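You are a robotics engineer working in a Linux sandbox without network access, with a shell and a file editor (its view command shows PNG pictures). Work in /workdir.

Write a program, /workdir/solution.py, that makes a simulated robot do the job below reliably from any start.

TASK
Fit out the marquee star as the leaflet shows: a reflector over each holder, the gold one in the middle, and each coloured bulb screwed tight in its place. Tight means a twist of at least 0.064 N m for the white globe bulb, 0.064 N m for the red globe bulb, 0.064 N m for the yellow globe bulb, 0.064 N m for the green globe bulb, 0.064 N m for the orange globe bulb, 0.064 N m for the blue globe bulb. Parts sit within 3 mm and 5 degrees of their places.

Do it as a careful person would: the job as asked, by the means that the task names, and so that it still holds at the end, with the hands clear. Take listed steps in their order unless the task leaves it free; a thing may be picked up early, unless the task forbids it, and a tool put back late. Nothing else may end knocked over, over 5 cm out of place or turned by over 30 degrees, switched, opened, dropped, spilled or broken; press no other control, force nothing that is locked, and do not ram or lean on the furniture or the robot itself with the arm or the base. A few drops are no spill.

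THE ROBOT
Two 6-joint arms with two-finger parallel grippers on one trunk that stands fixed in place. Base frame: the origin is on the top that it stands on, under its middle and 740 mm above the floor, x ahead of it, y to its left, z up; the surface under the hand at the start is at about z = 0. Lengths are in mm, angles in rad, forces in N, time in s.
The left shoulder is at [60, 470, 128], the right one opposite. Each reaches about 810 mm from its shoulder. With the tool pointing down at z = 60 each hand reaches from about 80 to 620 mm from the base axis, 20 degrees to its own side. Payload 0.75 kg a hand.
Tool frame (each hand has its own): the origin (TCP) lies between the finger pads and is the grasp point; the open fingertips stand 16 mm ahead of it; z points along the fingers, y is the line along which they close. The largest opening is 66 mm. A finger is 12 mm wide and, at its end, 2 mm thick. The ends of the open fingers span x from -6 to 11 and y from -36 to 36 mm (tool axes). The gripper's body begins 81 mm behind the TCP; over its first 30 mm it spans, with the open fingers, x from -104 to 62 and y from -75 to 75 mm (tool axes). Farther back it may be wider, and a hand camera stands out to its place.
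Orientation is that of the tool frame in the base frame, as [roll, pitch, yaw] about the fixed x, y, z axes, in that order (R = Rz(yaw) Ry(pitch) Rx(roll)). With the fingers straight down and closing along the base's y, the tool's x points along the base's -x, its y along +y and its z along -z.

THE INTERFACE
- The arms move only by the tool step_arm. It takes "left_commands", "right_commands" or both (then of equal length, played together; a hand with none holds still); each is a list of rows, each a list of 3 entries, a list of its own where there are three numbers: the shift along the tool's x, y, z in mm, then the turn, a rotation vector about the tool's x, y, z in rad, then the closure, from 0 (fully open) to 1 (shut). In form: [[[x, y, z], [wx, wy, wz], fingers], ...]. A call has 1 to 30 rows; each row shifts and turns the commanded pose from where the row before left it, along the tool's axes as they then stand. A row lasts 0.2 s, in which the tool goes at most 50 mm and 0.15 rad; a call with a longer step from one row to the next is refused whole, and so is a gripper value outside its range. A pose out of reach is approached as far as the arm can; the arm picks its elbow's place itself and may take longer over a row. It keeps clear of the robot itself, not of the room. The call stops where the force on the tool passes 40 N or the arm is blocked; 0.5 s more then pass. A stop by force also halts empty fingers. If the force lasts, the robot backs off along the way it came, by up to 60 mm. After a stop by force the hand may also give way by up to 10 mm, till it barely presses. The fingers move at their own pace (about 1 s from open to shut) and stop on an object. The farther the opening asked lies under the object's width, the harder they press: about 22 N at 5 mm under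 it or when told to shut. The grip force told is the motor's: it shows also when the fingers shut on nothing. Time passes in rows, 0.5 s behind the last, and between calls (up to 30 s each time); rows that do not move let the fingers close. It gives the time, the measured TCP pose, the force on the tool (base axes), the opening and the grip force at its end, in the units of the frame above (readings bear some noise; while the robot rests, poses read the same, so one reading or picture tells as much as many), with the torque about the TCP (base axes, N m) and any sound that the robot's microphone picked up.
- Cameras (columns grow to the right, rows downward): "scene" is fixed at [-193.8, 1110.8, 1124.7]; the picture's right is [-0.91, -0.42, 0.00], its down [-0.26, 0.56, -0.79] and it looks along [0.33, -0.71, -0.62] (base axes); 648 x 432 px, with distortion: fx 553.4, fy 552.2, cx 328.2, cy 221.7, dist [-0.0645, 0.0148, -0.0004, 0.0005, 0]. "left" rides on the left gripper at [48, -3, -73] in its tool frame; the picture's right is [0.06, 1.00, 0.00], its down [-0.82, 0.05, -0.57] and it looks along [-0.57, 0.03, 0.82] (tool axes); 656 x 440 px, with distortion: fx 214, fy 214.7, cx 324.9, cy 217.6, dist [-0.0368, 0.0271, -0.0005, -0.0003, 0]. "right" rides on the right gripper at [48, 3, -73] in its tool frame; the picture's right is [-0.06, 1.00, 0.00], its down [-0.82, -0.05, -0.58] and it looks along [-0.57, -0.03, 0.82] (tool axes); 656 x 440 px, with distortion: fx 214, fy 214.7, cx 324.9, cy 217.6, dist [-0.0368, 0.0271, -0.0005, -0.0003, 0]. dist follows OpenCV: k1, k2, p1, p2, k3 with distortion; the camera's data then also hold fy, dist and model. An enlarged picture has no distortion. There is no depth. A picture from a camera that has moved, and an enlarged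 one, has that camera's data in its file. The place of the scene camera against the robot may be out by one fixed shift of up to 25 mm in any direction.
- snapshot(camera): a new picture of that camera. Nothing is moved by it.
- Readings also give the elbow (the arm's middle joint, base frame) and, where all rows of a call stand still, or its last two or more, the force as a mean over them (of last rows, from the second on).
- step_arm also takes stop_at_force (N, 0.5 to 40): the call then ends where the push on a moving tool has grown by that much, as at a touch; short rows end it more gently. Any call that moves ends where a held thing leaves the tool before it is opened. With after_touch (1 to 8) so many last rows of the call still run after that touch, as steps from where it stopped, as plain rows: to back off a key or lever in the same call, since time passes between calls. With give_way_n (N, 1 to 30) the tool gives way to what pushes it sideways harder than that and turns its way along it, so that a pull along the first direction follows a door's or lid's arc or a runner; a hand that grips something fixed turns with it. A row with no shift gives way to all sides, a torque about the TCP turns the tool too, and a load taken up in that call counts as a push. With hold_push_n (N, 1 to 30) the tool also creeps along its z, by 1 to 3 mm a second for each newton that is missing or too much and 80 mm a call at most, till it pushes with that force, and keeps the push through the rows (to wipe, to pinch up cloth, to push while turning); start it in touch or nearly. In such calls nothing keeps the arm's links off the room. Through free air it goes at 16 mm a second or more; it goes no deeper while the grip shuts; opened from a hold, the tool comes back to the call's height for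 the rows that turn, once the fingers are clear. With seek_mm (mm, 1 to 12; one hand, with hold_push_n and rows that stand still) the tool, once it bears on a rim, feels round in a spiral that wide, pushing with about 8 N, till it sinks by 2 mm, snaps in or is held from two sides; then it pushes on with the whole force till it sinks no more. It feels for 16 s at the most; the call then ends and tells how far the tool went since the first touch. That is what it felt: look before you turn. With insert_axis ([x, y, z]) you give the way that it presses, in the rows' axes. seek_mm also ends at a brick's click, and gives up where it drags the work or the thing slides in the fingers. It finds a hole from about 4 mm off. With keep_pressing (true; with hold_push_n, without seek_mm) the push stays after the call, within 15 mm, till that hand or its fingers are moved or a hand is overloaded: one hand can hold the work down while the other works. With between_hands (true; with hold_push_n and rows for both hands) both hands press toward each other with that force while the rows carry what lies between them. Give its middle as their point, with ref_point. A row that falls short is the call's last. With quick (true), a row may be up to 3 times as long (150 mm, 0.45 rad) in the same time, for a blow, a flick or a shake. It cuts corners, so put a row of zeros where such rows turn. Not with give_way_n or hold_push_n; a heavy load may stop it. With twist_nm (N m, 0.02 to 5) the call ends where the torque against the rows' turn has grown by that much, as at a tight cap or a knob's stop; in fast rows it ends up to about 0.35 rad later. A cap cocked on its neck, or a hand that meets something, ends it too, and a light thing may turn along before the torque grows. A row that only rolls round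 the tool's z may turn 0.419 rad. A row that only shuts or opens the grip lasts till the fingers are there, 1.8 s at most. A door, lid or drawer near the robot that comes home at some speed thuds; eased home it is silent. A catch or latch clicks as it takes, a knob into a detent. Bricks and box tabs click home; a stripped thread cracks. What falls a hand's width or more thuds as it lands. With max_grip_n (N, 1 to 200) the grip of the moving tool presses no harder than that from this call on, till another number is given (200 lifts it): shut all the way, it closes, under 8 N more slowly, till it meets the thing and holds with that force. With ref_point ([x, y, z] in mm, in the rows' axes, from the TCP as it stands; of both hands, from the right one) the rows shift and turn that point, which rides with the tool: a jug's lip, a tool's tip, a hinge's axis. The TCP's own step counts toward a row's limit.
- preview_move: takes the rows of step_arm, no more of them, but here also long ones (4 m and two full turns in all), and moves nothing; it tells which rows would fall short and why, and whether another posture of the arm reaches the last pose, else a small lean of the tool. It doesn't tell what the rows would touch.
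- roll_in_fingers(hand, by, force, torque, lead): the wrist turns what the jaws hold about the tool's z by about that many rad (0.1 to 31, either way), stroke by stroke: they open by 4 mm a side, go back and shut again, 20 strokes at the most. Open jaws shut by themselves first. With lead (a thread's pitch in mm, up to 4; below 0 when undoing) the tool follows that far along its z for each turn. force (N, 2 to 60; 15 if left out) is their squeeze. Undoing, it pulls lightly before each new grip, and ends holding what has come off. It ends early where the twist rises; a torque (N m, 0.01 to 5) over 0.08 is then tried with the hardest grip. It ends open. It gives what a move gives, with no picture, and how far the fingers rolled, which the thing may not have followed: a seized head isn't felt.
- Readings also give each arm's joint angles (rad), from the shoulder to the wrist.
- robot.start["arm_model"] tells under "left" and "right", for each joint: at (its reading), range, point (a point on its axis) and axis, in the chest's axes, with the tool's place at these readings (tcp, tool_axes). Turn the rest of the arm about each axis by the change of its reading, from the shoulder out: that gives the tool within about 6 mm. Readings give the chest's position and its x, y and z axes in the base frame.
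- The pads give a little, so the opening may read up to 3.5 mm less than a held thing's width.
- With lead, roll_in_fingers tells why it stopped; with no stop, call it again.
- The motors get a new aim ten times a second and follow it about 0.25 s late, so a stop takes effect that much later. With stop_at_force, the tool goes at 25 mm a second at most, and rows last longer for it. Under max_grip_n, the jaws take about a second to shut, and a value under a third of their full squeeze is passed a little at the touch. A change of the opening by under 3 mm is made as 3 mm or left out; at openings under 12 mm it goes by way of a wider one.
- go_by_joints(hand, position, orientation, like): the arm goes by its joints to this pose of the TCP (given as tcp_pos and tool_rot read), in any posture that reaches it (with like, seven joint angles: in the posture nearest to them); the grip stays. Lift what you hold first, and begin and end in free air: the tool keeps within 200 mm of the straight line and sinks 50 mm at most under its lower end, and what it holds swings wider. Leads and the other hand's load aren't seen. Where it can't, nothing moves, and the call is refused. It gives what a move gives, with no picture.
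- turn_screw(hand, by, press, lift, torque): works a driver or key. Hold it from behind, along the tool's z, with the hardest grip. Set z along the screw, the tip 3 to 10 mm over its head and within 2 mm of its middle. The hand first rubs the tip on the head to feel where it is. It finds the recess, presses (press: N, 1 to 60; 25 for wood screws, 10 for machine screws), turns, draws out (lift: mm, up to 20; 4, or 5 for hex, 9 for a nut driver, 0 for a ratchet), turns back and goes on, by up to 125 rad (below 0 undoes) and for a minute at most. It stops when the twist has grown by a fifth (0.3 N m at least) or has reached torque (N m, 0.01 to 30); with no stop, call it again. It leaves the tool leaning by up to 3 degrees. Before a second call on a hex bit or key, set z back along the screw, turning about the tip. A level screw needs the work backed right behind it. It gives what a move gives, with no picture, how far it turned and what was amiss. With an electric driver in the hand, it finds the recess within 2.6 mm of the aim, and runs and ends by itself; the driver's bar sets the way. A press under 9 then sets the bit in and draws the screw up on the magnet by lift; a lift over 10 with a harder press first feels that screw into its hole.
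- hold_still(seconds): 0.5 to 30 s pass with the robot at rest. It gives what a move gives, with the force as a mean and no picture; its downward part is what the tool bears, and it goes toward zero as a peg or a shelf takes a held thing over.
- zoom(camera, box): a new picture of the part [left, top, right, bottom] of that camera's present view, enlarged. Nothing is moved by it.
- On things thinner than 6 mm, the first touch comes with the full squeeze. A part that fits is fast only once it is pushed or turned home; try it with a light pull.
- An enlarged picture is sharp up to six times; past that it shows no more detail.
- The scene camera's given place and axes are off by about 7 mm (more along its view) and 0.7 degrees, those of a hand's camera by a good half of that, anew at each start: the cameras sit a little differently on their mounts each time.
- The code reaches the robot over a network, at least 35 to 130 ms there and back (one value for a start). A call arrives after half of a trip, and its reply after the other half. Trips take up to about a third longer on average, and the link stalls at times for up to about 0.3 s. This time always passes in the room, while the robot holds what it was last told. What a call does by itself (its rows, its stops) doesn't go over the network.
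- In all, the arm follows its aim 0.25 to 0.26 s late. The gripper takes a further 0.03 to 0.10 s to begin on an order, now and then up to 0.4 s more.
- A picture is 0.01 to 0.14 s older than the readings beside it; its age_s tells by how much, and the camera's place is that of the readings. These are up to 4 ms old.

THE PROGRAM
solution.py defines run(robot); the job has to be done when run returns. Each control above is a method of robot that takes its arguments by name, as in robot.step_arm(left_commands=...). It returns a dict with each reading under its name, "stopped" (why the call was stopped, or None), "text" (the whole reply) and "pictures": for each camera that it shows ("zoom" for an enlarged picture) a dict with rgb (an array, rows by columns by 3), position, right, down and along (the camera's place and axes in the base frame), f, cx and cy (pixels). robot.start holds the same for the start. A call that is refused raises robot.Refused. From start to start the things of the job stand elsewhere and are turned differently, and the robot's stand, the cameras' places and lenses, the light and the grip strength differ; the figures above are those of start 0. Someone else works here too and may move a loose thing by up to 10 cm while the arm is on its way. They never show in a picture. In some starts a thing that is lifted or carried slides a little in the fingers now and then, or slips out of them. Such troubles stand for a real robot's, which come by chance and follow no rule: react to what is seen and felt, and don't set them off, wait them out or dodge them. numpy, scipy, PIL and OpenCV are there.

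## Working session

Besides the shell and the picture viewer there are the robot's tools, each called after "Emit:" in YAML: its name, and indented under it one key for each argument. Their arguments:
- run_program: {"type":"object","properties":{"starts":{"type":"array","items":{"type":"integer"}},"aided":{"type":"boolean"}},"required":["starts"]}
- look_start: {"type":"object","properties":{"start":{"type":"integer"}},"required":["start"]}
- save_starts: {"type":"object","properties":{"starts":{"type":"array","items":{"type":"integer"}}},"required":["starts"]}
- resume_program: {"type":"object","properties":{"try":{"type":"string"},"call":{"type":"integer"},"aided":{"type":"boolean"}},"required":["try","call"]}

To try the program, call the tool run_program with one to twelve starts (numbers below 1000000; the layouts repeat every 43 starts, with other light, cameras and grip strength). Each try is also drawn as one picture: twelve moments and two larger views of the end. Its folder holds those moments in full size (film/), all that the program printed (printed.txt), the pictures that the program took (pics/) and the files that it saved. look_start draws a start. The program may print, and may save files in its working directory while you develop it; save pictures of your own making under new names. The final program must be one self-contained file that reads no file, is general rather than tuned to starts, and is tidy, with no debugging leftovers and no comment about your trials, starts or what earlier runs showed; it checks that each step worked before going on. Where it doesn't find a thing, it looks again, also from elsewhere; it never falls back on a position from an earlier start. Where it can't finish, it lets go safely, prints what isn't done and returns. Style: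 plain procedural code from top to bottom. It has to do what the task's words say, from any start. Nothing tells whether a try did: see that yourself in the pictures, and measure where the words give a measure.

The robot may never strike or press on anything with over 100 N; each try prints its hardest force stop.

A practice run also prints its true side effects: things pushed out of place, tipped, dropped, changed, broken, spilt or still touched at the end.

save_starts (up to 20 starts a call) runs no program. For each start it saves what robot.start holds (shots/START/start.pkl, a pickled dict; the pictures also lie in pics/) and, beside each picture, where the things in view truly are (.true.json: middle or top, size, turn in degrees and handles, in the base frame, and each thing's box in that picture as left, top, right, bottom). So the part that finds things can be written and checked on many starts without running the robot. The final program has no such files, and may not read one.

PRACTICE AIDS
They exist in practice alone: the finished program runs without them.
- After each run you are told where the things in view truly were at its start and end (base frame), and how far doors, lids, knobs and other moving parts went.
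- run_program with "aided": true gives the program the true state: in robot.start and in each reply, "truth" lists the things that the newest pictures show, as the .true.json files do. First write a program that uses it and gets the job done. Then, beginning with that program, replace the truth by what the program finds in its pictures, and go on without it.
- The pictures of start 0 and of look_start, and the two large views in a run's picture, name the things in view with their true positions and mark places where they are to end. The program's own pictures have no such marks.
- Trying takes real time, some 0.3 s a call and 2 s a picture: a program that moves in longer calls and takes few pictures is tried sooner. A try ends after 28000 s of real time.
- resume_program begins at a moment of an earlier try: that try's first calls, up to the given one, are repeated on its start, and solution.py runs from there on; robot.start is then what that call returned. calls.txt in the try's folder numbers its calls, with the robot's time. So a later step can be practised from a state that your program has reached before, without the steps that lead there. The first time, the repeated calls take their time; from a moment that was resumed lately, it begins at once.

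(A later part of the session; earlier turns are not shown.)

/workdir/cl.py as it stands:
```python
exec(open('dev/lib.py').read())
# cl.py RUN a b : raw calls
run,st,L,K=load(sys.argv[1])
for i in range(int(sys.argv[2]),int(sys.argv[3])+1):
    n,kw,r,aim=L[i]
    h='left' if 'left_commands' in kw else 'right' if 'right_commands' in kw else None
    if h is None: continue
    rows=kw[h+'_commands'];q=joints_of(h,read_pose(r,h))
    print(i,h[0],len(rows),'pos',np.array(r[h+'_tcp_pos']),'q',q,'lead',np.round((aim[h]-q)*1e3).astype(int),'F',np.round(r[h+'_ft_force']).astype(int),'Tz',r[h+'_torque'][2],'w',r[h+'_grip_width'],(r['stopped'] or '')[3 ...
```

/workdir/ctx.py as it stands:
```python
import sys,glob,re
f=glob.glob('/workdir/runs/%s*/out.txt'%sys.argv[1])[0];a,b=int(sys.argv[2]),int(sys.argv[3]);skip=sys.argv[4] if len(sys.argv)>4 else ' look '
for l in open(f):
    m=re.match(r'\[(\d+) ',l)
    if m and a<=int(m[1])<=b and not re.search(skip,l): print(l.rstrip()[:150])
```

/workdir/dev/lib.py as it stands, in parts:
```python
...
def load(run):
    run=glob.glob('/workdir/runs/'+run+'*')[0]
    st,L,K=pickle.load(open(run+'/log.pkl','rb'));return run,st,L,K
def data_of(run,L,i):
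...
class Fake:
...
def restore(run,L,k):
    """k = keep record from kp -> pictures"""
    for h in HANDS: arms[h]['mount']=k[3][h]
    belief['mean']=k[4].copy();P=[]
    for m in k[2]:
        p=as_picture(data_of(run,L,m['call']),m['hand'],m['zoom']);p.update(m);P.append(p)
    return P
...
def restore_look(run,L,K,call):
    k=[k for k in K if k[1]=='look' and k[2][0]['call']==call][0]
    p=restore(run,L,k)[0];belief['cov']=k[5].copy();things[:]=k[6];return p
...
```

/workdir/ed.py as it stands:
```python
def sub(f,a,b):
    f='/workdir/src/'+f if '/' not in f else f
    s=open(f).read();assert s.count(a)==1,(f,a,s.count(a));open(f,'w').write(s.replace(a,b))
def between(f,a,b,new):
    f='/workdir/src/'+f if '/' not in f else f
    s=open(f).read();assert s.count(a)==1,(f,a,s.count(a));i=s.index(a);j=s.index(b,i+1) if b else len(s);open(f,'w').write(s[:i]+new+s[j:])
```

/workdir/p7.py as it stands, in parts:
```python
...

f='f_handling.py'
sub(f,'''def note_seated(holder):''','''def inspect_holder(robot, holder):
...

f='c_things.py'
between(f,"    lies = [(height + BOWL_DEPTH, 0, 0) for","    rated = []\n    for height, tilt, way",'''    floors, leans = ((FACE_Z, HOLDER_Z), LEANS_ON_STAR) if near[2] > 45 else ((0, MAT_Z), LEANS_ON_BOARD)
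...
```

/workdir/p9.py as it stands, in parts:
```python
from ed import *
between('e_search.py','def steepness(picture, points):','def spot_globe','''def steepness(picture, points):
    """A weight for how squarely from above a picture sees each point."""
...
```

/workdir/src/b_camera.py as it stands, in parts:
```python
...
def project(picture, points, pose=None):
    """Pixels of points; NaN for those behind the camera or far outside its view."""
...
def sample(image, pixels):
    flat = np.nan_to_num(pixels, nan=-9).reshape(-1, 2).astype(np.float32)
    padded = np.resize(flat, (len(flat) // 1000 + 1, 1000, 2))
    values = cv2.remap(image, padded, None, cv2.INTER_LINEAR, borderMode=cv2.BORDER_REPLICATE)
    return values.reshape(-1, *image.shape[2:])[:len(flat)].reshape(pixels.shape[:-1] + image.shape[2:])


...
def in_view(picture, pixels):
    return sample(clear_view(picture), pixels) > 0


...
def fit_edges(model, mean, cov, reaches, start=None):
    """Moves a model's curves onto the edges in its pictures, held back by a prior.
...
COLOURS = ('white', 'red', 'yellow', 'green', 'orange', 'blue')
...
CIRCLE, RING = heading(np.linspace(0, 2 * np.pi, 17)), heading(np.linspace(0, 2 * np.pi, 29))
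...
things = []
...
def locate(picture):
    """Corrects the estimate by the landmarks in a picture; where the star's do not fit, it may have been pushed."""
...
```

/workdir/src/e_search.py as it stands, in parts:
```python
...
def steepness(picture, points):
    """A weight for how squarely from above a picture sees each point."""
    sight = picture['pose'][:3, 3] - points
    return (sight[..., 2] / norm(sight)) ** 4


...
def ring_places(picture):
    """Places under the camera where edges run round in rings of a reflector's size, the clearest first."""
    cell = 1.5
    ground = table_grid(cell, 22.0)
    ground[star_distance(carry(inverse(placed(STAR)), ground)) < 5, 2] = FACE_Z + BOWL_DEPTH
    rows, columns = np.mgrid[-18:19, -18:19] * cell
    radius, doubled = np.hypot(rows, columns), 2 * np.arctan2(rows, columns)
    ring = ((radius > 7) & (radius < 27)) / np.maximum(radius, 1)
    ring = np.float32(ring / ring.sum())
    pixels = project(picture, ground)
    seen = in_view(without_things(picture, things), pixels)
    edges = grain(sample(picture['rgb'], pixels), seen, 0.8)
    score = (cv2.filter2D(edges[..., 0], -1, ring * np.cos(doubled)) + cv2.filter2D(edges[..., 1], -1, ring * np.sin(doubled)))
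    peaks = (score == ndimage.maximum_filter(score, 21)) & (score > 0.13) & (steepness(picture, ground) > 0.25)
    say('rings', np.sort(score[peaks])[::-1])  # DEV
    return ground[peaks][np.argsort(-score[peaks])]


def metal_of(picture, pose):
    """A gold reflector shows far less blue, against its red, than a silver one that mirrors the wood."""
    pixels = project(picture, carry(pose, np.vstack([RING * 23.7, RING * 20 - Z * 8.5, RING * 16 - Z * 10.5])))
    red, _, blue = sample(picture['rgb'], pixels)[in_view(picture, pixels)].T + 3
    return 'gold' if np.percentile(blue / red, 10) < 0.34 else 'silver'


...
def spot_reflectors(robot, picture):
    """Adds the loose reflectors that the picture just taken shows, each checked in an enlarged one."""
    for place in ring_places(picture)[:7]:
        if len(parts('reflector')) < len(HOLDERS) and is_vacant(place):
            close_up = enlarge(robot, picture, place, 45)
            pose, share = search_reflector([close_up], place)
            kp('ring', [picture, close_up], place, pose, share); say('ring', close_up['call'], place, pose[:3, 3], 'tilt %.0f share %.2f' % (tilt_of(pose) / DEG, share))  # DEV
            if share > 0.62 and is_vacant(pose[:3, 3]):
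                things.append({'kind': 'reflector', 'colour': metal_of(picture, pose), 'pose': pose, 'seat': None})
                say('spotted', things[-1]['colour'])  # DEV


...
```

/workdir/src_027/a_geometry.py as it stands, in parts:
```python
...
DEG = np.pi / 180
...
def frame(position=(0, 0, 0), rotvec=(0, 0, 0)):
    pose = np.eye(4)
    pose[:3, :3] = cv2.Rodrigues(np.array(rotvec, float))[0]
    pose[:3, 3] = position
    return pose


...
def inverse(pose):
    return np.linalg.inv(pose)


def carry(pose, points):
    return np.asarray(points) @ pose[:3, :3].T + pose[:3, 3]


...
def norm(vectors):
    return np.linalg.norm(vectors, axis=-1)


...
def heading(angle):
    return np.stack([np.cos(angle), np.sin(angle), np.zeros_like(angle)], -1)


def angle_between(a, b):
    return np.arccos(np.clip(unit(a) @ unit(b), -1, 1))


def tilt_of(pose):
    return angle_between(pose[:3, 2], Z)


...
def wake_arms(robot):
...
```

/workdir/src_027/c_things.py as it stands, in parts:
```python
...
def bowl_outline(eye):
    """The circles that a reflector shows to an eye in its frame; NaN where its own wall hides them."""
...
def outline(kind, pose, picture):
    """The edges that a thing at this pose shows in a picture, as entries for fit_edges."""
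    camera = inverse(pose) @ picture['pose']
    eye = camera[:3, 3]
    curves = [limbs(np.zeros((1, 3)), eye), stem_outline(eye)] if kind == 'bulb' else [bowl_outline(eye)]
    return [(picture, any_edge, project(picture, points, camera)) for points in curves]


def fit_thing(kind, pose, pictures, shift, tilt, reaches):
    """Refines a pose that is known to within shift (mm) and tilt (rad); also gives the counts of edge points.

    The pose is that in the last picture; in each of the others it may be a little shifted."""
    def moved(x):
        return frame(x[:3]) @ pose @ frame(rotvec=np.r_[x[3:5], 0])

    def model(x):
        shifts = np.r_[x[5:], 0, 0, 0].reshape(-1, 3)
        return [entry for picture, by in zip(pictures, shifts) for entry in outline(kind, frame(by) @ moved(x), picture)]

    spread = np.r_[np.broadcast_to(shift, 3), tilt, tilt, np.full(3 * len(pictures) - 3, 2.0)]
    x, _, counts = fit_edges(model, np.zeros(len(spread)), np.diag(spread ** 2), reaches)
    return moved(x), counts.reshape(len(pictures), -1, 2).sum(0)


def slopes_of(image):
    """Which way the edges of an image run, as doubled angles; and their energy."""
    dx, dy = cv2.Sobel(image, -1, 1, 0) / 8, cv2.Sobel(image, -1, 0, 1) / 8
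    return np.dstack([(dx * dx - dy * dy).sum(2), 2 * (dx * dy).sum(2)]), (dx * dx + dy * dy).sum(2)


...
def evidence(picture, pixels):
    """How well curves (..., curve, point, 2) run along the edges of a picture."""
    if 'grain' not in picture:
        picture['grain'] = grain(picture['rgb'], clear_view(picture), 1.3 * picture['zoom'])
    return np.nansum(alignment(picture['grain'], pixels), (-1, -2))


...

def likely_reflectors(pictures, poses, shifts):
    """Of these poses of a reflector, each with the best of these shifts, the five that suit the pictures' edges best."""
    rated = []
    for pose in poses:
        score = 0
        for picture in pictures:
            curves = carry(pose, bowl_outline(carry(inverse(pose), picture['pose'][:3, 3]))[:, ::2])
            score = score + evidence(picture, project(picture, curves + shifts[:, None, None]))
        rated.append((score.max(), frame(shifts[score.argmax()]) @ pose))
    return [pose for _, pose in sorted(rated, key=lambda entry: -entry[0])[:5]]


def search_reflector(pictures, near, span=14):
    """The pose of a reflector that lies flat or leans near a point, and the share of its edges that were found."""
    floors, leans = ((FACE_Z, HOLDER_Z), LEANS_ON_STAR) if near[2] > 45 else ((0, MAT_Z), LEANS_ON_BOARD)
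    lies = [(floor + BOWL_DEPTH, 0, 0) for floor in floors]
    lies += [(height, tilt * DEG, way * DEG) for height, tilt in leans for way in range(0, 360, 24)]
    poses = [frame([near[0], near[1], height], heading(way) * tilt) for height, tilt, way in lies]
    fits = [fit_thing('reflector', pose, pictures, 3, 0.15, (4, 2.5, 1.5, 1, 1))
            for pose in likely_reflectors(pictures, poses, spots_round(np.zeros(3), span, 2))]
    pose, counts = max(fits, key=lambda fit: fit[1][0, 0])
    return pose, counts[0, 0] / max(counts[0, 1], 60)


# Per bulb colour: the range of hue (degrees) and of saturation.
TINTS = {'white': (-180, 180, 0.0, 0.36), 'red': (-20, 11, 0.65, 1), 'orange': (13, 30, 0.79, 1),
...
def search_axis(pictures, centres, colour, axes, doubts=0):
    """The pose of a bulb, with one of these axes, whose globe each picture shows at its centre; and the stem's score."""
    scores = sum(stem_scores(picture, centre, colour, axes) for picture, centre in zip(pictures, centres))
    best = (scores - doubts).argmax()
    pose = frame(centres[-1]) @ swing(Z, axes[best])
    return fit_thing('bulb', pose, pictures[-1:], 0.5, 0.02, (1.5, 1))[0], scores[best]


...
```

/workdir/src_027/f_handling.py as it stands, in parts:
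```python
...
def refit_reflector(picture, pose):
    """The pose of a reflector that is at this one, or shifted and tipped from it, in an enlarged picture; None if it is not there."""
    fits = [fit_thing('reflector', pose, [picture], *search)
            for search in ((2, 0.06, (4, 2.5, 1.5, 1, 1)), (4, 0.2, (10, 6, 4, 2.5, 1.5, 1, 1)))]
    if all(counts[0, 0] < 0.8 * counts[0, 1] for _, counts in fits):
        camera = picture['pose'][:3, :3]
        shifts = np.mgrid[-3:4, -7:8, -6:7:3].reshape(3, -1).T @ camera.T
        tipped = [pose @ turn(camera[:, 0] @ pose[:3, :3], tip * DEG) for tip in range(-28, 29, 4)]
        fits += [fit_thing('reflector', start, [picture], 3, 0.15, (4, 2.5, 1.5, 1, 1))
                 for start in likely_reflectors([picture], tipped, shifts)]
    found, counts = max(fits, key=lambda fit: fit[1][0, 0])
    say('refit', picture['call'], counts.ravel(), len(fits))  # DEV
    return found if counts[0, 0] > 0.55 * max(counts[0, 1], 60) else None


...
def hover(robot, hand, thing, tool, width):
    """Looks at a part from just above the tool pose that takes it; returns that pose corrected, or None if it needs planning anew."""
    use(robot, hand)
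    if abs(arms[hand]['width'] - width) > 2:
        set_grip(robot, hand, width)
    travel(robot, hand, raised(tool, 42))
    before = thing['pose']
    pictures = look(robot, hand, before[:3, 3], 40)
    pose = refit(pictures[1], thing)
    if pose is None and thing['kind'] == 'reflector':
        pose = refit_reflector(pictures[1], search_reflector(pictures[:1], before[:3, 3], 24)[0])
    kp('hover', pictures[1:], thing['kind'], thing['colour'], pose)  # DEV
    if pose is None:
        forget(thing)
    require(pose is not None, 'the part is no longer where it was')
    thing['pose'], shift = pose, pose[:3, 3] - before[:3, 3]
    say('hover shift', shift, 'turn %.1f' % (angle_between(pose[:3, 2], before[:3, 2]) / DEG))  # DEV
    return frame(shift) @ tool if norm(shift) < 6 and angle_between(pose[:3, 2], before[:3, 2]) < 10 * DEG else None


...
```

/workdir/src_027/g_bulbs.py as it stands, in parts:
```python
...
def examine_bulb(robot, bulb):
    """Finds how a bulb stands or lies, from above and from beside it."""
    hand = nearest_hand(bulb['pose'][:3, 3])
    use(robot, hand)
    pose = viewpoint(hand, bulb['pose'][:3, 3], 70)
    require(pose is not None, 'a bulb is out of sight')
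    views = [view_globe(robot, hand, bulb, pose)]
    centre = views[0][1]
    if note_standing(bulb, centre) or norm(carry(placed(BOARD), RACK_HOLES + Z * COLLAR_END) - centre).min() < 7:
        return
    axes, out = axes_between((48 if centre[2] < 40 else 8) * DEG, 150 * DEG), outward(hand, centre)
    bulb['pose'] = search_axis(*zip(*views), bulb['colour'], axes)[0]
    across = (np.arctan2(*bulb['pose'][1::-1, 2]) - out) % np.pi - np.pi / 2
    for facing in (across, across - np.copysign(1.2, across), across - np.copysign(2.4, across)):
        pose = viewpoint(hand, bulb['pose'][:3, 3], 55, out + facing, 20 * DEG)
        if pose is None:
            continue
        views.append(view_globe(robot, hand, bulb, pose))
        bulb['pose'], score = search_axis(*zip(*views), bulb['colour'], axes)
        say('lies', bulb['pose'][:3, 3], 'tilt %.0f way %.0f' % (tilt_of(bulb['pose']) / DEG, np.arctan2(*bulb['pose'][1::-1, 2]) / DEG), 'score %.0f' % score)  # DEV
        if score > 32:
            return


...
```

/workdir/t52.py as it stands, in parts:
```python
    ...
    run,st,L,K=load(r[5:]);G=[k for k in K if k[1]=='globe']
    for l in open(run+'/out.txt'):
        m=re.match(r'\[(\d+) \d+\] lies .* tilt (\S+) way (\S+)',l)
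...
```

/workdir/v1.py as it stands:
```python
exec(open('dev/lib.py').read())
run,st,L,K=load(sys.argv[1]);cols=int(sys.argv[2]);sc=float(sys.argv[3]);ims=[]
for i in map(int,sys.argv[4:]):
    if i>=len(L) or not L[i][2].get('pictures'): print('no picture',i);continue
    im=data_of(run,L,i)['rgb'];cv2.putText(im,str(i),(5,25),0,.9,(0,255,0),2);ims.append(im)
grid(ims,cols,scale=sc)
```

View /workdir/pics/m.png

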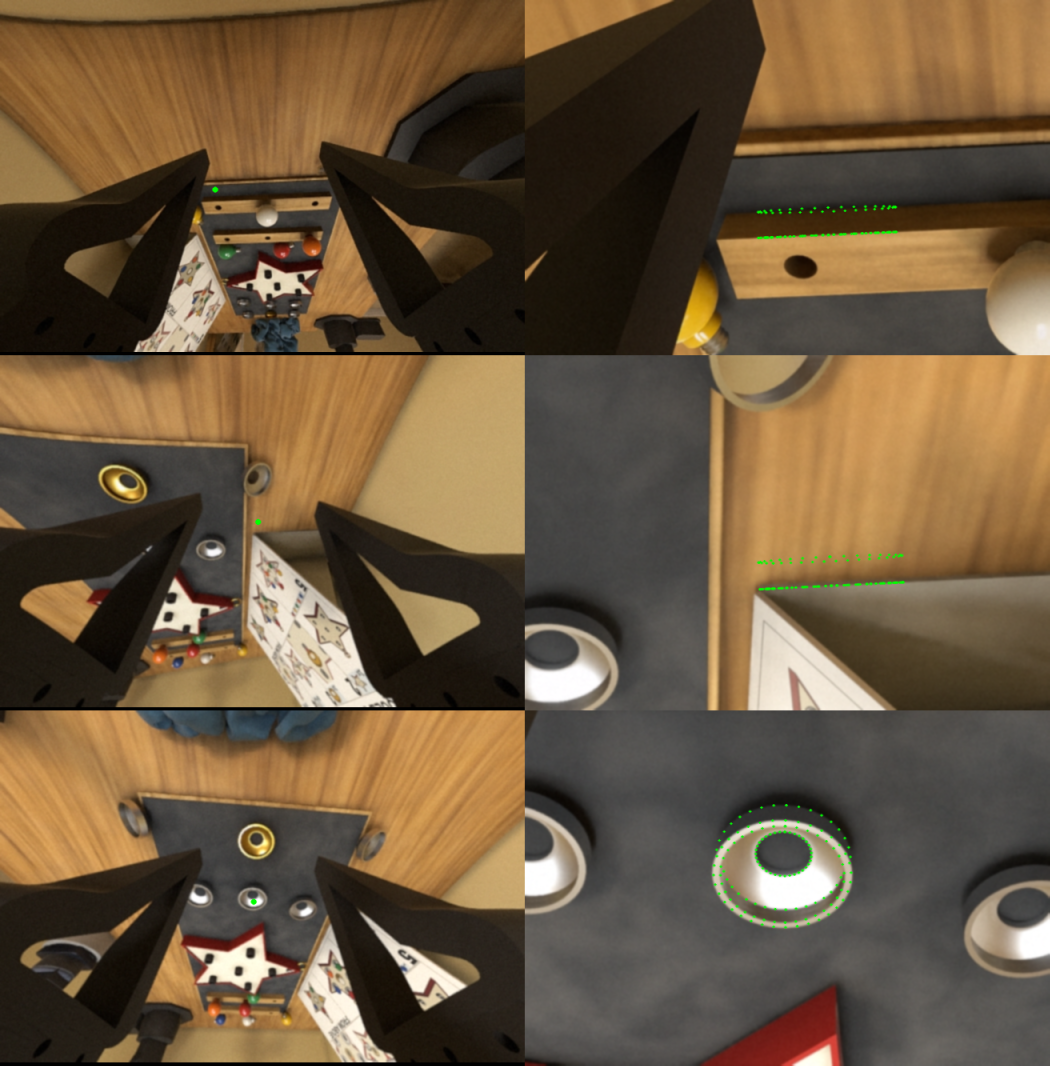

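```bash
cd /workdir; python3 - <<'EOF'
from ed import *
between('e_search.py',"    score = (cv2.filter2D(edges[..., 0]","    say('rings'",'''    score = (cv2.filter2D(edges[..., 0], -1, ring * np.cos(doubled)) + cv2.filter2D(edges[..., 1], -1, ring * np.sin(doubled))
             - 0.6 * norm(cv2.filter2D(edges, -1, ring)))
    peaks = (score == ndimage.maximum_filter(score, 21)) & (score > 0.09) & (steepness(picture, ground) > 0.1)
''')
sub('e_search.py','"""Places under the camera where edges run round in rings of a reflector\'s size, the clearest first."""','"""Places where edges run round in rings of a reflector\'s size rather than all one way, the clearest first."""')
sub('c_things.py',"    poses = [frame([near[0], near[1], height], heading(way) * tilt) for height, tilt, way in lies]\n","""    poses = [frame([near[0], near[1], height], heading(way) * tilt) for height, tilt, way in lies]
    poses = [pose for pose in poses if angle_between(pose[:3, 2], picture['pose'][:3, 3] - near) < 68 * DEG] or poses
""")
between('c_things.py','def likely_reflectors','def search_reflector','''def likely_reflectors(picture, poses, shifts):
    """Of these poses of a reflector, each with the best of these shifts, the five that suit a picture's edges best."""
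    rated = []
    for pose in poses:
        curves = carry(pose, bowl_outline(carry(inverse(pose), picture['pose'][:3, 3]))[:, ::2])
        score = evidence(picture, project(picture, curves + shifts[:, None, None]))
        rated.append((score.max(), frame(shifts[score.argmax()]) @ pose))
    return [pose for _, pose in sorted(rated, key=lambda entry: -entry[0])[:5]]


''')
sub('c_things.py','def search_reflector(pictures, near, span=14):','def search_reflector(picture, near, span):')
sub('c_things.py',"fit_thing('reflector', pose, pictures, 3, 0.15","fit_thing('reflector', pose, picture, 3, 0.15")
sub('c_things.py',"likely_reflectors(pictures, poses, spots_round","likely_reflectors(picture, poses, spots_round")
sub('c_things.py',"    return pose, counts[0, 0] / max(counts[0, 1], 60)\n\n\n# Per bulb","    return pose, counts[0, 0] / max(counts[0, 1], 60)\n\n\n# Per bulb")
between('c_things.py','def fit_thing','def slopes_of','''def fit_thing(kind, pose, picture, shift, tilt, reaches):
    """Refines a pose that is known to within shift (mm) and tilt (rad); also gives the counts of edge points."""
    def moved(x):
        return frame(x[:3]) @ pose @ frame(rotvec=np.r_[x[3:], 0])

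    x, _, counts = fit_edges(lambda x: outline(kind, moved(x), picture), np.zeros(5),
                             np.diag([shift, shift, shift, tilt, tilt]) ** 2, reaches)
    return moved(x), counts


''')
sub('c_things.py',"fit_thing('bulb', pose, pictures[-1:], 0.5","fit_thing('bulb', pose, pictures[-1], 0.5")
sub('f_handling.py',"fit_thing('reflector', pose, [picture], *search)","fit_thing('reflector', pose, picture, *search)")
sub('f_handling.py',"fit_thing('reflector', start, [picture], 3","fit_thing('reflector', start, picture, 3")
sub('f_handling.py',"likely_reflectors([picture], tipped","likely_reflectors(picture, tipped")
sub('f_handling.py',"search_reflector(pictures[:1], before","search_reflector(pictures[0], before")
sub('e_search.py',"search_reflector([close_up], place)","search_reflector(close_up, place, 16)")
EOF
cat > t68.py <<'EOF'
exec(open('dev/lib.py').read())
import re
for name in sys.argv[1:]:
    run,st,L,K=load(name);wake_arms(Fake(st))
    found=[k[6][:3,3] for k in K if k[1]=='ring' and k[7]>.84 and tilt_of(k[6])<40*DEG]
    print(name,len(found))
    for k in [k for k in K if k[1]=='look'][:9:]:
        p=restore_look(run,L,K,k[2][0]['call']);locate(p);things[:]=[]
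        S=[]
        def say(t,s): S.extend(s)
        R=ring_places(p)
        def say(*a):pass
        if p['hand']=='left' or name==sys.argv[1]: print('  ',p['hand'],' '.join('%.2f%s'%(s,'*' if min(norm((r-f)[:2]) for f in found)<22 else '(%d,%d)'%tuple(r[:2]) if s>.13 else '') for s,r in zip(S,R)))
    out=[]
    for k in K:
        if k[1]=='ring' and k[7]>.45:
            P=restore(run,L,k);pose,share=search_reflector(P[1],k[5],16)
            def ratio(p):
                pixels = project(p, carry(pose, np.vstack([RING * 23.7, RING * 20 - Z * 8.5, RING * 16 - Z * 10.5])))
                red, _, blue = sample(p['rgb'], pixels)[in_view(p, pixels)].T + 3
                return np.percentile(blue/red,10)
            out.append('%.2f>%.2f m%.2f/%.2f'%(k[7],share,ratio(P[0]),ratio(P[1])))
    print('  ',' | '.join(out))
EOF
python3 t68.py 029_start{22,20,7,4,21,24}
```

```text
029_start22 5
   left 0.53* 0.52* 0.50* 0.48* 0.22(421,338) 0.19(266,339) 0.18(236,303) 0.18(386,338) 0.16(313,344) 0.16(464,333) 0.15(385,359) 0.14(352,339) 0.12 0.12 0.10 0.09 0.09
   left 0.68* 0.63* 0.50* 0.49* 0.45(481,123) 0.45* 0.19(278,338) 0.18(242,303) 0.17(512,299) 0.17(436,336) 0.16(478,333) 0.15(245,337) 0.15(398,358) 0.15(398,337) 0.14(365,340) 0.13(326,342)
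   left 0.62* 0.58* 0.52(473,123) 0.22* 0.20(445,338) 0.19(516,302) 0.18(409,338) 0.18(490,334) 0.16(377,340) 0.12 0.11 0.09
   right 0.50(284,-234) 0.41(395,-358) 0.24(254,-266) 0.23(535,-360) 0.20(280,-116) 0.17(225,-401) 0.17(301,-436) 0.16(333,-440) 0.15(417,-439) 0.14(239,-446) 0.12 0.12 0.12 0.10 0.09 0.09
   right 0.45(528,-358) 0.43(336,-204) 0.37(364,-359) 0.29(289,-118) 0.24(375,-146) 0.19(479,-438) 0.19(500,-437) 0.16(480,-213) 0.14(431,-441) 0.14(313,-436) 0.14(232,-399) 0.13(345,-440) 0.12 0.12 0.10
   right 0.35(340,-355) 0.34(516,-358) 0.28(468,-209) 0.18(514,-402) 0.17(485,-267) 0.16(515,-438) 0.15(494,-439) 0.14(481,-371) 0.13 0.11 0.11 0.09
   right 0.33(516,-337) 0.20(514,-412) 0.18(494,-454) 0.17(267,-470) 0.14(481,-369) 0.14(442,-629) 0.12 0.12 0.12 0.12 0.10 0.10
   right 0.42(369,-315) 0.18(430,-454) 0.17(295,-449) 0.16(346,-454) 0.16(484,-367) 0.15(386,-626) 0.14(373,-374) 0.12 0.12 0.12 0.11 0.10 0.10 0.10 0.10 0.10 0.09 0.09 0.09
   right 0.26(243,-444) 0.17(373,-627) 0.17(228,-410) 0.13 0.13 0.13 0.12 0.11 0.11 0.11 0.11 0.10 0.10
   0.99>0.99 m0.66/0.58 | 0.99>0.99 m0.70/0.61 | 0.93>0.93 m0.14/0.14 | 0.99>0.99 m0.71/0.62 | 0.98>0.98 m0.60/0.57 | 0.52>0.31 m0.41/0.35 | 0.50>0.39 m0.18/0.21 | 0.84>0.29 m0.25/0.17
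029_start20 5
   left 0.52* 0.51* 0.22(420,340) 0.19(462,337) 0.18(386,341) 0.18* 0.18(264,340) 0.16(350,344) 0.16(311,346) 0.15(270,399) 0.14(498,296) 0.14(386,362) 0.11 0.10 0.10
   left 0.69* 0.50* 0.44(477,134) 0.32* 0.21(276,340) 0.19(435,339) 0.18(479,337) 0.17(398,341) 0.17* 0.16(363,342) 0.15(243,340) 0.14(504,296) 0.12 0.11
   left 0.62* 0.50(471,133) 0.24* 0.21(443,342) 0.19(486,338) 0.18(519,305) 0.17(407,342) 0.15(374,345) 0.15(341,345) 0.15(407,361)
   0.99>0.99 m0.77/0.67 | 0.93>0.93 m0.17/0.16 | 0.85>0.85 m0.54/0.50 | 0.99>0.99 m0.79/0.67 | 0.98>0.98 m0.47/0.48 | 0.65>0.22 m0.42/0.43
029_start7 6
   left 0.59* 0.52* 0.22(415,348) 0.20(258,343) 0.20(379,347) 0.17(228,307) 0.17(345,348) 0.16(453,345) 0.16(262,402) 0.16(377,370) 0.15(312,349) 0.12* 0.11* 0.10 0.10 0.09
   left 0.62* 0.49* 0.47* 0.36* 0.22(268,343) 0.20(427,348) 0.20* 0.17(235,343) 0.17(233,307) 0.16(357,350) 0.16(469,346) 0.16(391,347) 0.14(389,367) 0.12 0.10*
   left 0.54* 0.49* 0.46* 0.30* 0.22(436,348) 0.20(400,347) 0.17(333,352) 0.17(471,347) 0.16(366,350) 0.15(400,368) 0.11
   0.98>0.98 m0.74/0.66 | 0.87>0.87 m0.58/0.55 | 0.98>0.98 m0.71/0.62 | 0.99>0.99 m0.82/0.69 | 0.93>0.93 m0.77/0.73 | 0.95>0.95 m0.10/0.09
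029_start4 6
   left 0.60* 0.52* 0.48* 0.43* 0.20(415,344) 0.20(380,345) 0.20(266,399) 0.20(259,342) 0.18(346,346) 0.18(313,347) 0.15(458,341) 0.15(379,367) 0.12 0.11 0.11 0.11 0.11 0.11
   left 0.69* 0.60* 0.53* 0.49* 0.45* 0.24* 0.20(431,343) 0.19(272,342) 0.18(359,344) 0.17(508,309) 0.17(394,342) 0.16(473,341) 0.16(394,366) 0.15(377,50) 0.13 0.12 0.11 0.11 0.09
   left 0.64* 0.54* 0.48* 0.37* 0.21(440,345) 0.19(485,342) 0.18(337,350) 0.18(404,345) 0.16(442,366) 0.16(511,311) 0.16(370,346) 0.16(403,367) 0.12 0.11
   0.99>0.99 m0.71/0.63 | 0.89>0.89 m0.52/0.53 | 0.95>0.95 m0.18/0.17 | 0.99>0.99 m0.77/0.66 | 0.98>0.98 m0.71/0.60 | 0.99>0.99 m0.73/0.70
029_start21 6
   left 0.53* 0.50* 0.42* 0.21(420,347) 0.20(264,344) 0.20* 0.19(385,347) 0.18(270,404) 0.17(465,344) 0.17(234,307) 0.16(351,351) 0.16(384,368) 0.14(310,349) 0.12 0.12 0.10
   left 0.59* 0.49* 0.47* 0.37* 0.36* 0.23(275,344) 0.21(380,49) 0.20(434,345) 0.18(477,344) 0.18(242,344) 0.18(398,366) 0.18(512,311) 0.17(239,307) 0.16(362,349) 0.16(398,347) 0.12* 0.11
   left 0.55* 0.50* 0.29* 0.20(517,312) 0.20(443,347) 0.19(407,346) 0.18(487,345) 0.16(374,352) 0.15(341,352) 0.10 0.09
   0.99>0.99 m0.73/0.65 | 0.99>0.99 m0.79/0.68 | 0.84>0.84 m0.14/0.10 | 0.98>0.98 m0.76/0.61 | 0.99>0.99 m0.81/0.67 | 0.96>0.96 m0.77/0.73
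029_start24 6
   left 0.55* 0.44* 0.38* 0.21(418,338) 0.19(382,339) 0.18(233,302) 0.16(262,339) 0.15(349,340) 0.15(461,335) 0.14(382,361) 0.13(310,343) 0.11 0.11 0.10 0.09
   left 0.67* 0.52* 0.51* 0.40* 0.35* 0.19(434,338) 0.18(274,338) 0.16(475,335) 0.15(241,339) 0.15(236,303) 0.14(395,340) 0.14(394,358) 0.14(361,342) 0.11* 0.11 0.11
   left 0.58* 0.55* 0.51* 0.30* 0.22(441,340) 0.19(404,340) 0.17(483,337) 0.15(372,342) 0.15(510,301)
   0.99>0.99 m0.73/0.64 | 0.91>0.91 m0.14/0.14 | 0.99>0.99 m0.74/0.63 | 0.98>0.98 m0.72/0.59 | 0.96>0.96 m0.73/0.68 | 0.97>0.97 m0.42/0.45
```

```bash
cd /workdir; python3 - <<'EOF'
from ed import *
between('e_search.py',"    score = (cv2.filter2D(edges[..., 0]","    say('rings'",'''    score = cv2.filter2D(edges[..., 0], -1, ring * np.cos(doubled)) + cv2.filter2D(edges[..., 1], -1, ring * np.sin(doubled))
    peaks = (score == ndimage.maximum_filter(score, 21)) & (score > 0.13) & (steepness(picture, ground) > 0.1)
''')
sub('e_search.py'," rather than all one way","")
sub('e_search.py',"ring_places(picture)[:7]","ring_places(picture)[:10]")
sub('e_search.py',"metal_of(picture, pose), 'pose'","metal_of(close_up, pose), 'pose'")
sub('e_search.py',"10) < 0.34","10) < 0.29")
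sub('e_search.py',"share > 0.62 and","share > 0.65 and")
EOF
python3 t68.py 029_start{21,20,7} | grep -v right | cut -c1-170; python3 ctx.py 028_start7 0 100000 2>/dev/null | grep -E "===|TROUBLE|lies|planned|turning cost|put down|grip " | sed -n '/fit_bulb 2/,/fit_bulb [0-9]/p' | cut -c1-170 | head -40
```

```text
029_start21 6
   left 0.59* 0.52* 0.50* 0.37* 0.25(270,401) 0.23(421,348) 0.22(318,349) 0.21(264,344) 0.21(385,348) 0.20(466,346) 0.19(236,308) 0.19(506,311) 0.19(198,313) 0.18(351,348
   left 0.63* 0.51* 0.51* 0.45* 0.41* 0.38(380,49) 0.31* 0.23(275,344) 0.23(240,308) 0.22(510,308) 0.22(435,348) 0.21(479,345) 0.21(330,348) 0.21(398,363) 0.19(242,346) 0
   left 0.60* 0.52* 0.41* 0.23(445,353) 0.23(518,312) 0.23(341,352) 0.22(409,352) 0.20(597,94) 0.19(488,345) 0.17(576,83) 0.17(374,352) 0.16(559,206) 0.15(645,101) 0.15(5
   0.99>0.99 m0.73/0.65 | 0.99>0.99 m0.79/0.68 | 0.84>0.84 m0.14/0.10 | 0.98>0.98 m0.76/0.61 | 0.99>0.99 m0.81/0.67 | 0.96>0.96 m0.77/0.73
029_start20 5
   left 0.53* 0.52* 0.34* 0.25(420,343) 0.23(317,343) 0.23(270,397) 0.20(464,340) 0.20(386,341) 0.20(264,340) 0.17(350,344) 0.17(398,407) 0.15(496,299) 0.15(235,73) 0.14(
   left 0.73* 0.51* 0.45(479,134) 0.40* 0.30* 0.22(275,340) 0.22* 0.21(435,340) 0.21(330,341) 0.19(479,338) 0.19(398,341) 0.17(243,342) 0.17(363,342) 0.16(246,306) 0.16(3
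   left 0.64* 0.52(471,133) 0.37* 0.23(444,345) 0.23(344,344) 0.20(486,340) 0.19(595,82) 0.19(409,348) 0.19(518,305) 0.18(555,99) 0.17(372,347) 0.16(573,75) 0.14(513,119)
   0.99>0.99 m0.77/0.67 | 0.93>0.93 m0.17/0.16 | 0.85>0.85 m0.54/0.50 | 0.99>0.99 m0.79/0.67 | 0.98>0.98 m0.47/0.48 | 0.65>0.22 m0.42/0.43
029_start7 6
   left 0.63* 0.57* 0.28* 0.24(415,351) 0.23(262,400) 0.23(312,347) 0.21(258,343) 0.21(459,349) 0.20(379,347) 0.19(192,306) 0.19(230,307) 0.18(345,348) 0.15(388,415)
   left 0.66* 0.51* 0.50* 0.41* 0.33* 0.28* 0.23(268,343) 0.21(429,354) 0.21(234,307) 0.20(324,346) 0.19(472,349) 0.18(235,344) 0.17(387,85) 0.17(393,349) 0.16(357,350) 0
   left 0.59* 0.53* 0.52* 0.40* 0.24(436,351) 0.24(334,348) 0.22(400,350) 0.20(480,349) 0.20(594,94) 0.19(555,110) 0.18(573,85) 0.18(505,303) 0.17(366,353) 0.16(513,165) 
   0.98>0.98 m0.74/0.66 | 0.87>0.87 m0.58/0.55 | 0.98>0.98 m0.71/0.62 | 0.99>0.99 m0.82/0.69 | 0.93>0.93 m0.77/0.73 | 0.95>0.95 m0.10/0.09
[714 826] === fit_bulb 2
[725 842] lies [ 504.74 -322.94   30.44] tilt 89 way -5 score 61
[725 842] planned right [-42.58 -38.34   0.  ] lean 11 58.0
[735 854] grip [ 0.64 -0.29 -0.21] [-45.02 -35.41   1.41] tilt 89.0
[735 854] turning cost 3.36 6
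[739 870] put down tcp [ 491.83 -307.73   30.77] miss [0.61 1.34 0.23] F [ 0.9 -0.6  5.9] T [-0.05  0.14 -0.08] w 35.4 8.5
[747 880] lies [ 491.46 -312.74   31.28] tilt 90 way 92 score 61
[747 880] planned right [-51.31  20.73 -14.83] lean 16 58.0
[756 892] grip [ 1.48 -0.05 -0.97] [-51.76  20.95 -12.84] tilt 92.3
[756 892] turning cost 2.09 3
[760 900] put down tcp [ 490.44 -306.34   30.16] miss [ 1.99 -0.05  0.84] F [0.3 0.4 5.4] T [ 0.01  0.07 -0.01] w 37.2 6.4
[768 908] lies [ 485.87 -306.     31.16] tilt 89 way 91 score 53
[768 908] planned right [-51.31  20.73 -14.83] lean 16 58.0
[777 920] grip [ 0.85 -0.15 -0.81] [-52.07  19.54 -13.78] tilt 89.8
[777 920] turning cost 2.16 3
[781 928] put down tcp [ 491.54 -306.45   31.05] miss [ 0.9   0.06 -0.05] F [2.1 1.9 3.6] T [-0.11  0.13 -0.03] w 37.5 7.9
[789 936] lies [ 491.99 -306.17   31.18] tilt 88 way 92 score 55
[789 936] planned right [-51.31  20.73 -14.83] lean 14 58.0
[798 948] grip [ 1.4  -0.22  1.2 ] [-52.68  19.07 -12.  ] tilt 91.2
[798 948] turning cost 1.36 0
[802 953] put down tcp [ 490.77 -304.17   30.97] miss [ 1.66 -2.23  0.03] F [-3.8 -1.6  6.8] T [ 0.01 -0.08  0.03] w 38.4 7.7
[804 956] TROUBLE fit_bulb the bulb could not be taken by a grip that fits it
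[805 957] === fit_bulb 2
```

```bash
cd /workdir; cat > t69.py <<'EOF'
exec(open('dev/lib.py').read())
import re
for run in sorted(glob.glob('runs/02[2-8]*')):
    if not os.path.exists(run+'/log.pkl'): continue
    st,L,K=pickle.load(open(run+'/log.pkl','rb'));T=open(run+'/out.txt').read().split('\n')
    holder=None
    for i,l in enumerate(T):
        m=re.search(r'=== fit_bulb (\d)',l)
        if m: holder=int(m[1])
        if '=== fit_refl' in l: holder=None
        if 'put down' in l and holder is not None:
            c=int(l[1:].split()[0]);ks=[k for k in K if k[1]=='look' and k[0]>c]
            if not ks: continue
            b=[t for t in ks[0][6] if t['kind']=='bulb' and t['colour']==COLOURS[holder]]
            nxt=[x for x in T[i:i+60] if ' lies ' in x];pl=[x for x in T[i:i+90] if ' planned ' in x]
            if b and nxt:
                last=[x for x in nxt if not pl or int(x[1:].split()[0])<=int(pl[0][1:].split()[0])][-1:]
                p=b[0]['pose'];print(run[5:],c,p[:3,3].round(),'tilt %.0f way %.0f'%(tilt_of(p)/DEG,np.arctan2(*p[1::-1,2])/DEG),'->',re.sub(r'\.\d+','',last[0].split('lies')[1]) if last else '','|',re.sub(r'\.\d+','',pl[0].split('planned')[1]) if pl else '')
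EOF
python3 t69.py | tr -s ' ' | tail -42
```

```text
027_start6 714 [ 213. -209. 30.] tilt 67 way 120 -> [ 218 -207 32] tilt 63 way 112 score 66 | right [-32 0. -47 ] lean 30 58
027_start6 843 [ 258. -490. 19.] tilt 68 way -44 -> [ 258 -488 19] tilt 64 way -45 score 61 | right [-32 0. -47 ] lean 30 58
028_start10 222 [ 373. -311. 30.] tilt 66 way 119 -> [ 380 -306 31] tilt 64 way 109 score 61 | right [-32 0. -47 ] lean 30 58
028_start10 467 [ 311. -204. 31.] tilt 66 way -90 -> [ 303 -200 32 ] tilt 64 way -99 score 46 | right [-32 0. -47 ] lean 30 58
028_start10 639 [ 483. -482. 20.] tilt 66 way -135 -> [ 486 -482 20] tilt 63 way -133 score 49 | right [-32 -0. -47 ] lean 29 58
028_start10 783 [ 431. -308. 31.] tilt 75 way 75 -> [ 426 -312 32] tilt 63 way 75 score 65 | right [-32 0. -47 ] lean 29 58
028_start10 920 [ 434. -482. 20.] tilt 66 way 89 -> [ 436 -486 20] tilt 63 way 86 score 57 | right [-32 0. -47 ] lean 29 58
028_start12 234 [ 427. -485. 20.] tilt 85 way -45 -> [ 427 -486 20] tilt 90 way -44 score 62 | right [-51 -20 -14] lean 16 58
028_start12 255 [ 427. -489. 20.] tilt 67 way -30 -> [ 419 -495 20] tilt 64 way -43 score 65 | right [-32 -0. -47 ] lean 30 58
028_start12 595 [ 478. -315. 32.] tilt 67 way 90 -> [ 477 -314 31] tilt 74 way 92 score 73 | right [-32 -0. -47 ] lean 40 58
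028_start12 718 [ 309. -207. 30.] tilt 67 way -60 -> [ 312 -201 32] tilt 64 way -54 score 50 | right [-32 -0. -47 ] lean 30 58
028_start12 874 [ 308. -486. 19.] tilt 66 way 104 -> [ 311 -491 20] tilt 63 way 101 score 53 | right [-32 0. -47 ] lean 29 58
028_start15 664 [ 485. -314. 31.] tilt 67 way -59 -> [ 489 -311 31] tilt 64 way -54 score 64 | right [-32 -0. -47 ] lean 30 58
028_start15 804 [ 263. -484. 18.] tilt 67 way 59 -> [ 261 -485 20] tilt 63 way 61 score 60 | right [-32 -0. -47 ] lean 29 58
028_start15 907 [ 435. -206. 30.] tilt 67 way -60 -> [ 429 -207 30] tilt 48 way -86 score 2 | right [-32 -0. -47 ] lean 14 58
028_start15 935 [ 434. -205. 32.] tilt 67 way -75 -> [ 431 -199 30] tilt 146 way 94 score 5 | right [-37 -15 40] lean 12 58
028_start15 966 [ 436. -312. 31.] tilt 87 way 105 -> [ 434 -312 31] tilt 89 way 107 score 60 | right [-55 0. -14] lean 14 58
028_start15 988 [ 435. -312. 31.] tilt 67 way 75 -> [ 431 -314 31] tilt 64 way 78 score 67 | right [-32 0. -47 ] lean 30 58
028_start18 232 [ 306. -491. 19.] tilt 85 way 15 -> [ 306 -486 19] tilt 88 way 17 score 62 | right [-51 -20 -14] lean 15 58
028_start18 253 [ 309. -492. 19.] tilt 68 way 44 -> [ 307 -492 19] tilt 63 way 45 score 69 | right [-32 -0. -47 ] lean 29 58
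028_start18 720 [ 482. -322. 31.] tilt 67 way 90 -> [ 481 -321 32] tilt 65 way 90 score 72 | right [-32 -0. -47 ] lean 32 58
028_start18 855 [ 369. -492. 19.] tilt 66 way -135 -> [ 374 -493 20] tilt 63 way -129 score 47 | right [-32 -0. -47 ] lean 29 58
028_start2 259 [ 434. -312. 30.] tilt 84 way -74 -> [ 427 -315 31] tilt 89 way -74 score 78 | right [-39 -0. -41 ] lean 46 58
028_start2 769 [267. 154. 32.] tilt 84 way -135 -> [263 153 32. ] tilt 89 way -135 score 76 | left [-39 0. -41 ] lean 46 58
028_start2 910 [ 313. -487. 19.] tilt 85 way -0 -> [ 312 -483 18] tilt 90 way 0 score 53 | right [-55 -0. -14] lean 15 58
028_start2 931 [ 312. -486. 19.] tilt 68 way -45 -> [ 311 -485 20] tilt 64 way -48 score 58 | right [-32 0. -47 ] lean 30 58
028_start3 217 [ 325. -317. 31.] tilt 66 way -90 -> [ 319 -315 31] tilt 63 way -98 score 66 | right [-32 0. -47 ] lean 29 58
028_start3 822 [ 382. -490. 18.] tilt 67 way 74 -> [ 382 -493 20] tilt 63 way 75 score 61 | right [-32 0. -47 ] lean 30 58
028_start44 227 [ 303. -485. 19.] tilt 66 way 104 -> [ 304 -485 20] tilt 64 way 106 score 60 | right [-32 0. -47 ] lean 30 58
028_start44 665 [ 426. -208. 32.] tilt 67 way 135 -> [ 431 -206 32. ] tilt 63 way 129 score 49 | right [-39 -0. -41 ] lean 21 58
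028_start44 945 [ 363. -487. 20.] tilt 83 way 119 -> [ 360 -484 19] tilt 89 way 121 score 63 | right [-55 0. -14] lean 14 58
028_start44 966 [ 363. -487. 19.] tilt 66 way 104 -> [ 368 -487 20 ] tilt 63 way 97 score 56 | right [-32 0. -47 ] lean 29 58
028_start7 739 [ 492. -308. 31.] tilt 104 way 90 -> [ 491 -312 31] tilt 90 way 92 score 61 | right [-51 20 -14] lean 16 58
028_start7 760 [ 490. -306. 30.] tilt 84 way 90 -> [ 485 -306. 31] tilt 89 way 91 score 53 | right [-51 20 -14] lean 16 58
028_start7 781 [ 492. -306. 31.] tilt 84 way 90 -> [ 491 -306 31] tilt 88 way 92 score 55 | right [-51 20 -14] lean 14 58
028_start7 802 [ 491. -304. 31.] tilt 67 way 90 -> [ 485 -306 32] tilt 63 way 100 score 66 | right [-32 -0. -47 ] lean 29 58
028_start7 942 [ 324. -482. 19.] tilt 67 way 74 -> [ 326 -483 20] tilt 63 way 68 score 58 | right [-32 -0. -47 ] lean 29 58
028_start8 282 [ 423. -483. 19.] tilt 68 way 14 -> [ 417 -491 20] tilt 63 way 27 score 70 | right [-36 0. -44] lean 24 58
028_start8 800 [ 304. -485. 19.] tilt 68 way -45 -> [ 300 -480 20] tilt 63 way -45 score 61 | right [-32 0. -47 ] lean 29 58
028_start9 218 [ 313. -485. 18.] tilt 85 way 14 -> [ 315 -479 20] tilt 89 way 17 score 62 | right [-51 -20 -14] lean 16 58
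028_start9 239 [ 314. -487. 19.] tilt 68 way 15 -> [ 309 -485 20] tilt 63 way 19 score 67 | right [-32 -0. -47 ] lean 30 58
028_start9 835 [ 485. -314. 30.] tilt 67 way 120 -> [ 489 -316 31] tilt 64 way 117 score 62 | right [-32 0. -47 ] lean 30 58
```

```bash
cd /workdir; grep -E "===|TROUBLE|lies|planned|turning cost|refit|set in|globe on" runs/028_start15/out.txt | awk -F'[][ ]' '$2>820 && $2<970' | sed 's/\.[0-9][0-9]* / /g' | tr -s ' ' | cut -c1-110 | head -48
```

```text
[821 1002] refit 820 score 29 turned 0.7
[824 1007] refit 823 score 27 turned 1.3
[827 1009] refit 826 score 24 turned 0.5
[830 1010] refit 829 score 26 turned 0.3
[833 1012] refit 832 score 25 turned 2.6
[833 1012] set in: globe [ 1 1 33.03] tip [-0 -0 -2.68]
[839 1023] TROUBLE fit_bulb the bulb does not stand in its holder
[839 1023] === fit_bulb 5
[842 1029] globe on [15 63 6.55]
[845 1032] lies [395 -61 57.45] tilt 121 way 52 score 20
[848 1037] lies [395 -60 57.27] tilt 9 way 97 score 20
[851 1043] lies [395 -60 57.81] tilt 20 way 103 score 21
[851 1043] planned right [-29 13 -47 ] lean 40 58.0
[856 1056] TROUBLE fit_bulb the part is no longer where it was
[857 1058] === fit_bulb 5
[879 1091] refit 878 [116 132] 2
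[882 1093] globe on [16 63 4.32]
[885 1098] lies [395 -60 57.67] tilt 31 way -12 score 11
[888 1104] lies [396 -60 56 ] tilt 26 way -3 score 8
[891 1107] lies [396 -60 57.33] tilt 81 way 153 score 10
[891 1107] planned right [-51 -20 -14.83] lean 6 58.0
[895 1119] refit 894 score 8 turned 7.4
[902 1126] refit 901 score 3 turned 7.2
[902 1126] turning cost 1 0
[912 1146] globe on [ 50 -83 -21.08]
[915 1149] lies [ 429 -206 31.25] tilt 57 way -132 score 2
[918 1154] lies [ 429 -208 30.94] tilt 145 way 90 score 4
[921 1160] lies [ 429 -207 30.34] tilt 48 way -86 score 2
[921 1160] planned right [-32 -0. -47 ] lean 14 58.0
[926 1173] refit 925 score 0 turned 18.0
[931 1179] refit 930 score -3 turned 6.0
[931 1179] turning cost 1 0
[940 1193] globe on [ 52 -75 -21.35]
[943 1197] lies [ 431 -198 30.73] tilt 54 way -137 score 4
[946 1202] lies [ 431 -199 30.19] tilt 145 way 92 score 11
[949 1208] lies [ 431 -199 30.21] tilt 146 way 94 score 5
[949 1208] planned right [-37 -15 40.51] lean 12 58.0
[953 1214] refit 952 score 45 turned 34.0
[953 1214] planned right [40 -0. 40.51] lean 45 58.0
[956 1220] refit 955 score 24 turned 0.6
[961 1225] refit 960 score 36 turned 2.5
[961 1225] turning cost 1 2
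```

```bash
cd /workdir; python3 cl.py 028_start15 830 840 | cut -c1-200; python3 ctx.py 028_start15 826 840 "look" | cut -c1-200; python3 v1.py 028_start15 3 0.62 829 832 838 841 914 917
```

```text
830 r 1 pos [ 377.  -122.2   84.1] q [ 0.67  0.44  1.65  0.6   0.73 -1.19] lead [  4 -29  -7  -4  -3   8] F [-3 -2  3] Tz 0.11 w 37.8 
833 r 1 pos [ 376.6 -122.7   83.2] q [ 0.67  0.44  1.65  0.59  0.73 -1.19] lead [ 4 -2 -7 -1 -5  6] F [-1 -1  0] Tz -0.05 w 51.8 
834 r 4 pos [ 376.2 -123.6  123.4] q [ 0.67  0.38  1.6   0.52  0.83 -1.09] lead [   1   62   51   75 -101  -97] F [ 0  0 -4] Tz -0.05 w 51.8 
835 r 1 pos [ 376.6 -123.5  124.3] q [ 0.68  0.38  1.59  0.52  0.83 -1.08] lead [  1 -38 -17   0   9   7] F [ 1  0 -5] Tz -0.06 w 51.8 
836 r 26 pos [ 379.8 -125.8  131.7] q [ 0.84  0.51  1.29 -0.04  1.2  -2.8 ] lead [-160 -166  291  551 -368 1727] F [-2 -2  2] Tz -0.01 w 51.8 
839 r 26 pos [ 379.7 -126.5  153.5] q [ 0.84  0.6   1.06 -0.03  1.49  0.02] lead [    4   -94   215    -5  -282 -2814] F [-6 -6 -2] Tz -0.05 w 51.8 
[827 1009] refit 826 score 24 turned 0.5
[827 1009] grip [ 1.7  -0.07 -0.36] [-32.08  -0.41 -47.47] tilt 0.4
[827 1009] line up [ 0.82 -0.69 -7.47] aside 1.72
[830 1010] refit 829 score 26 turned 0.3
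[830 1010] grip [ 1.65 -0.08 -0.33] [-32.33  -0.4  -47.3 ] tilt 0.6
[830 1010] line up [-0.75 -0.84 -7.28] aside 0.22
[833 1012] refit 832 score 25 turned 2.6
[833 1012] grip [ 1.83 -0.14  0.31] [-34.27  -1.34 -45.9 ] tilt 4.1
[833 1012] set in: globe [ 1.06  1.77 33.03] tip [-0.25 -0.45 -2.68]
[839 1023] TROUBLE fit_bulb the bulb does not stand in its holder
[839 1023] CHECKPOINT 839 after call 839
[839 1023] === fit_bulb 5
```

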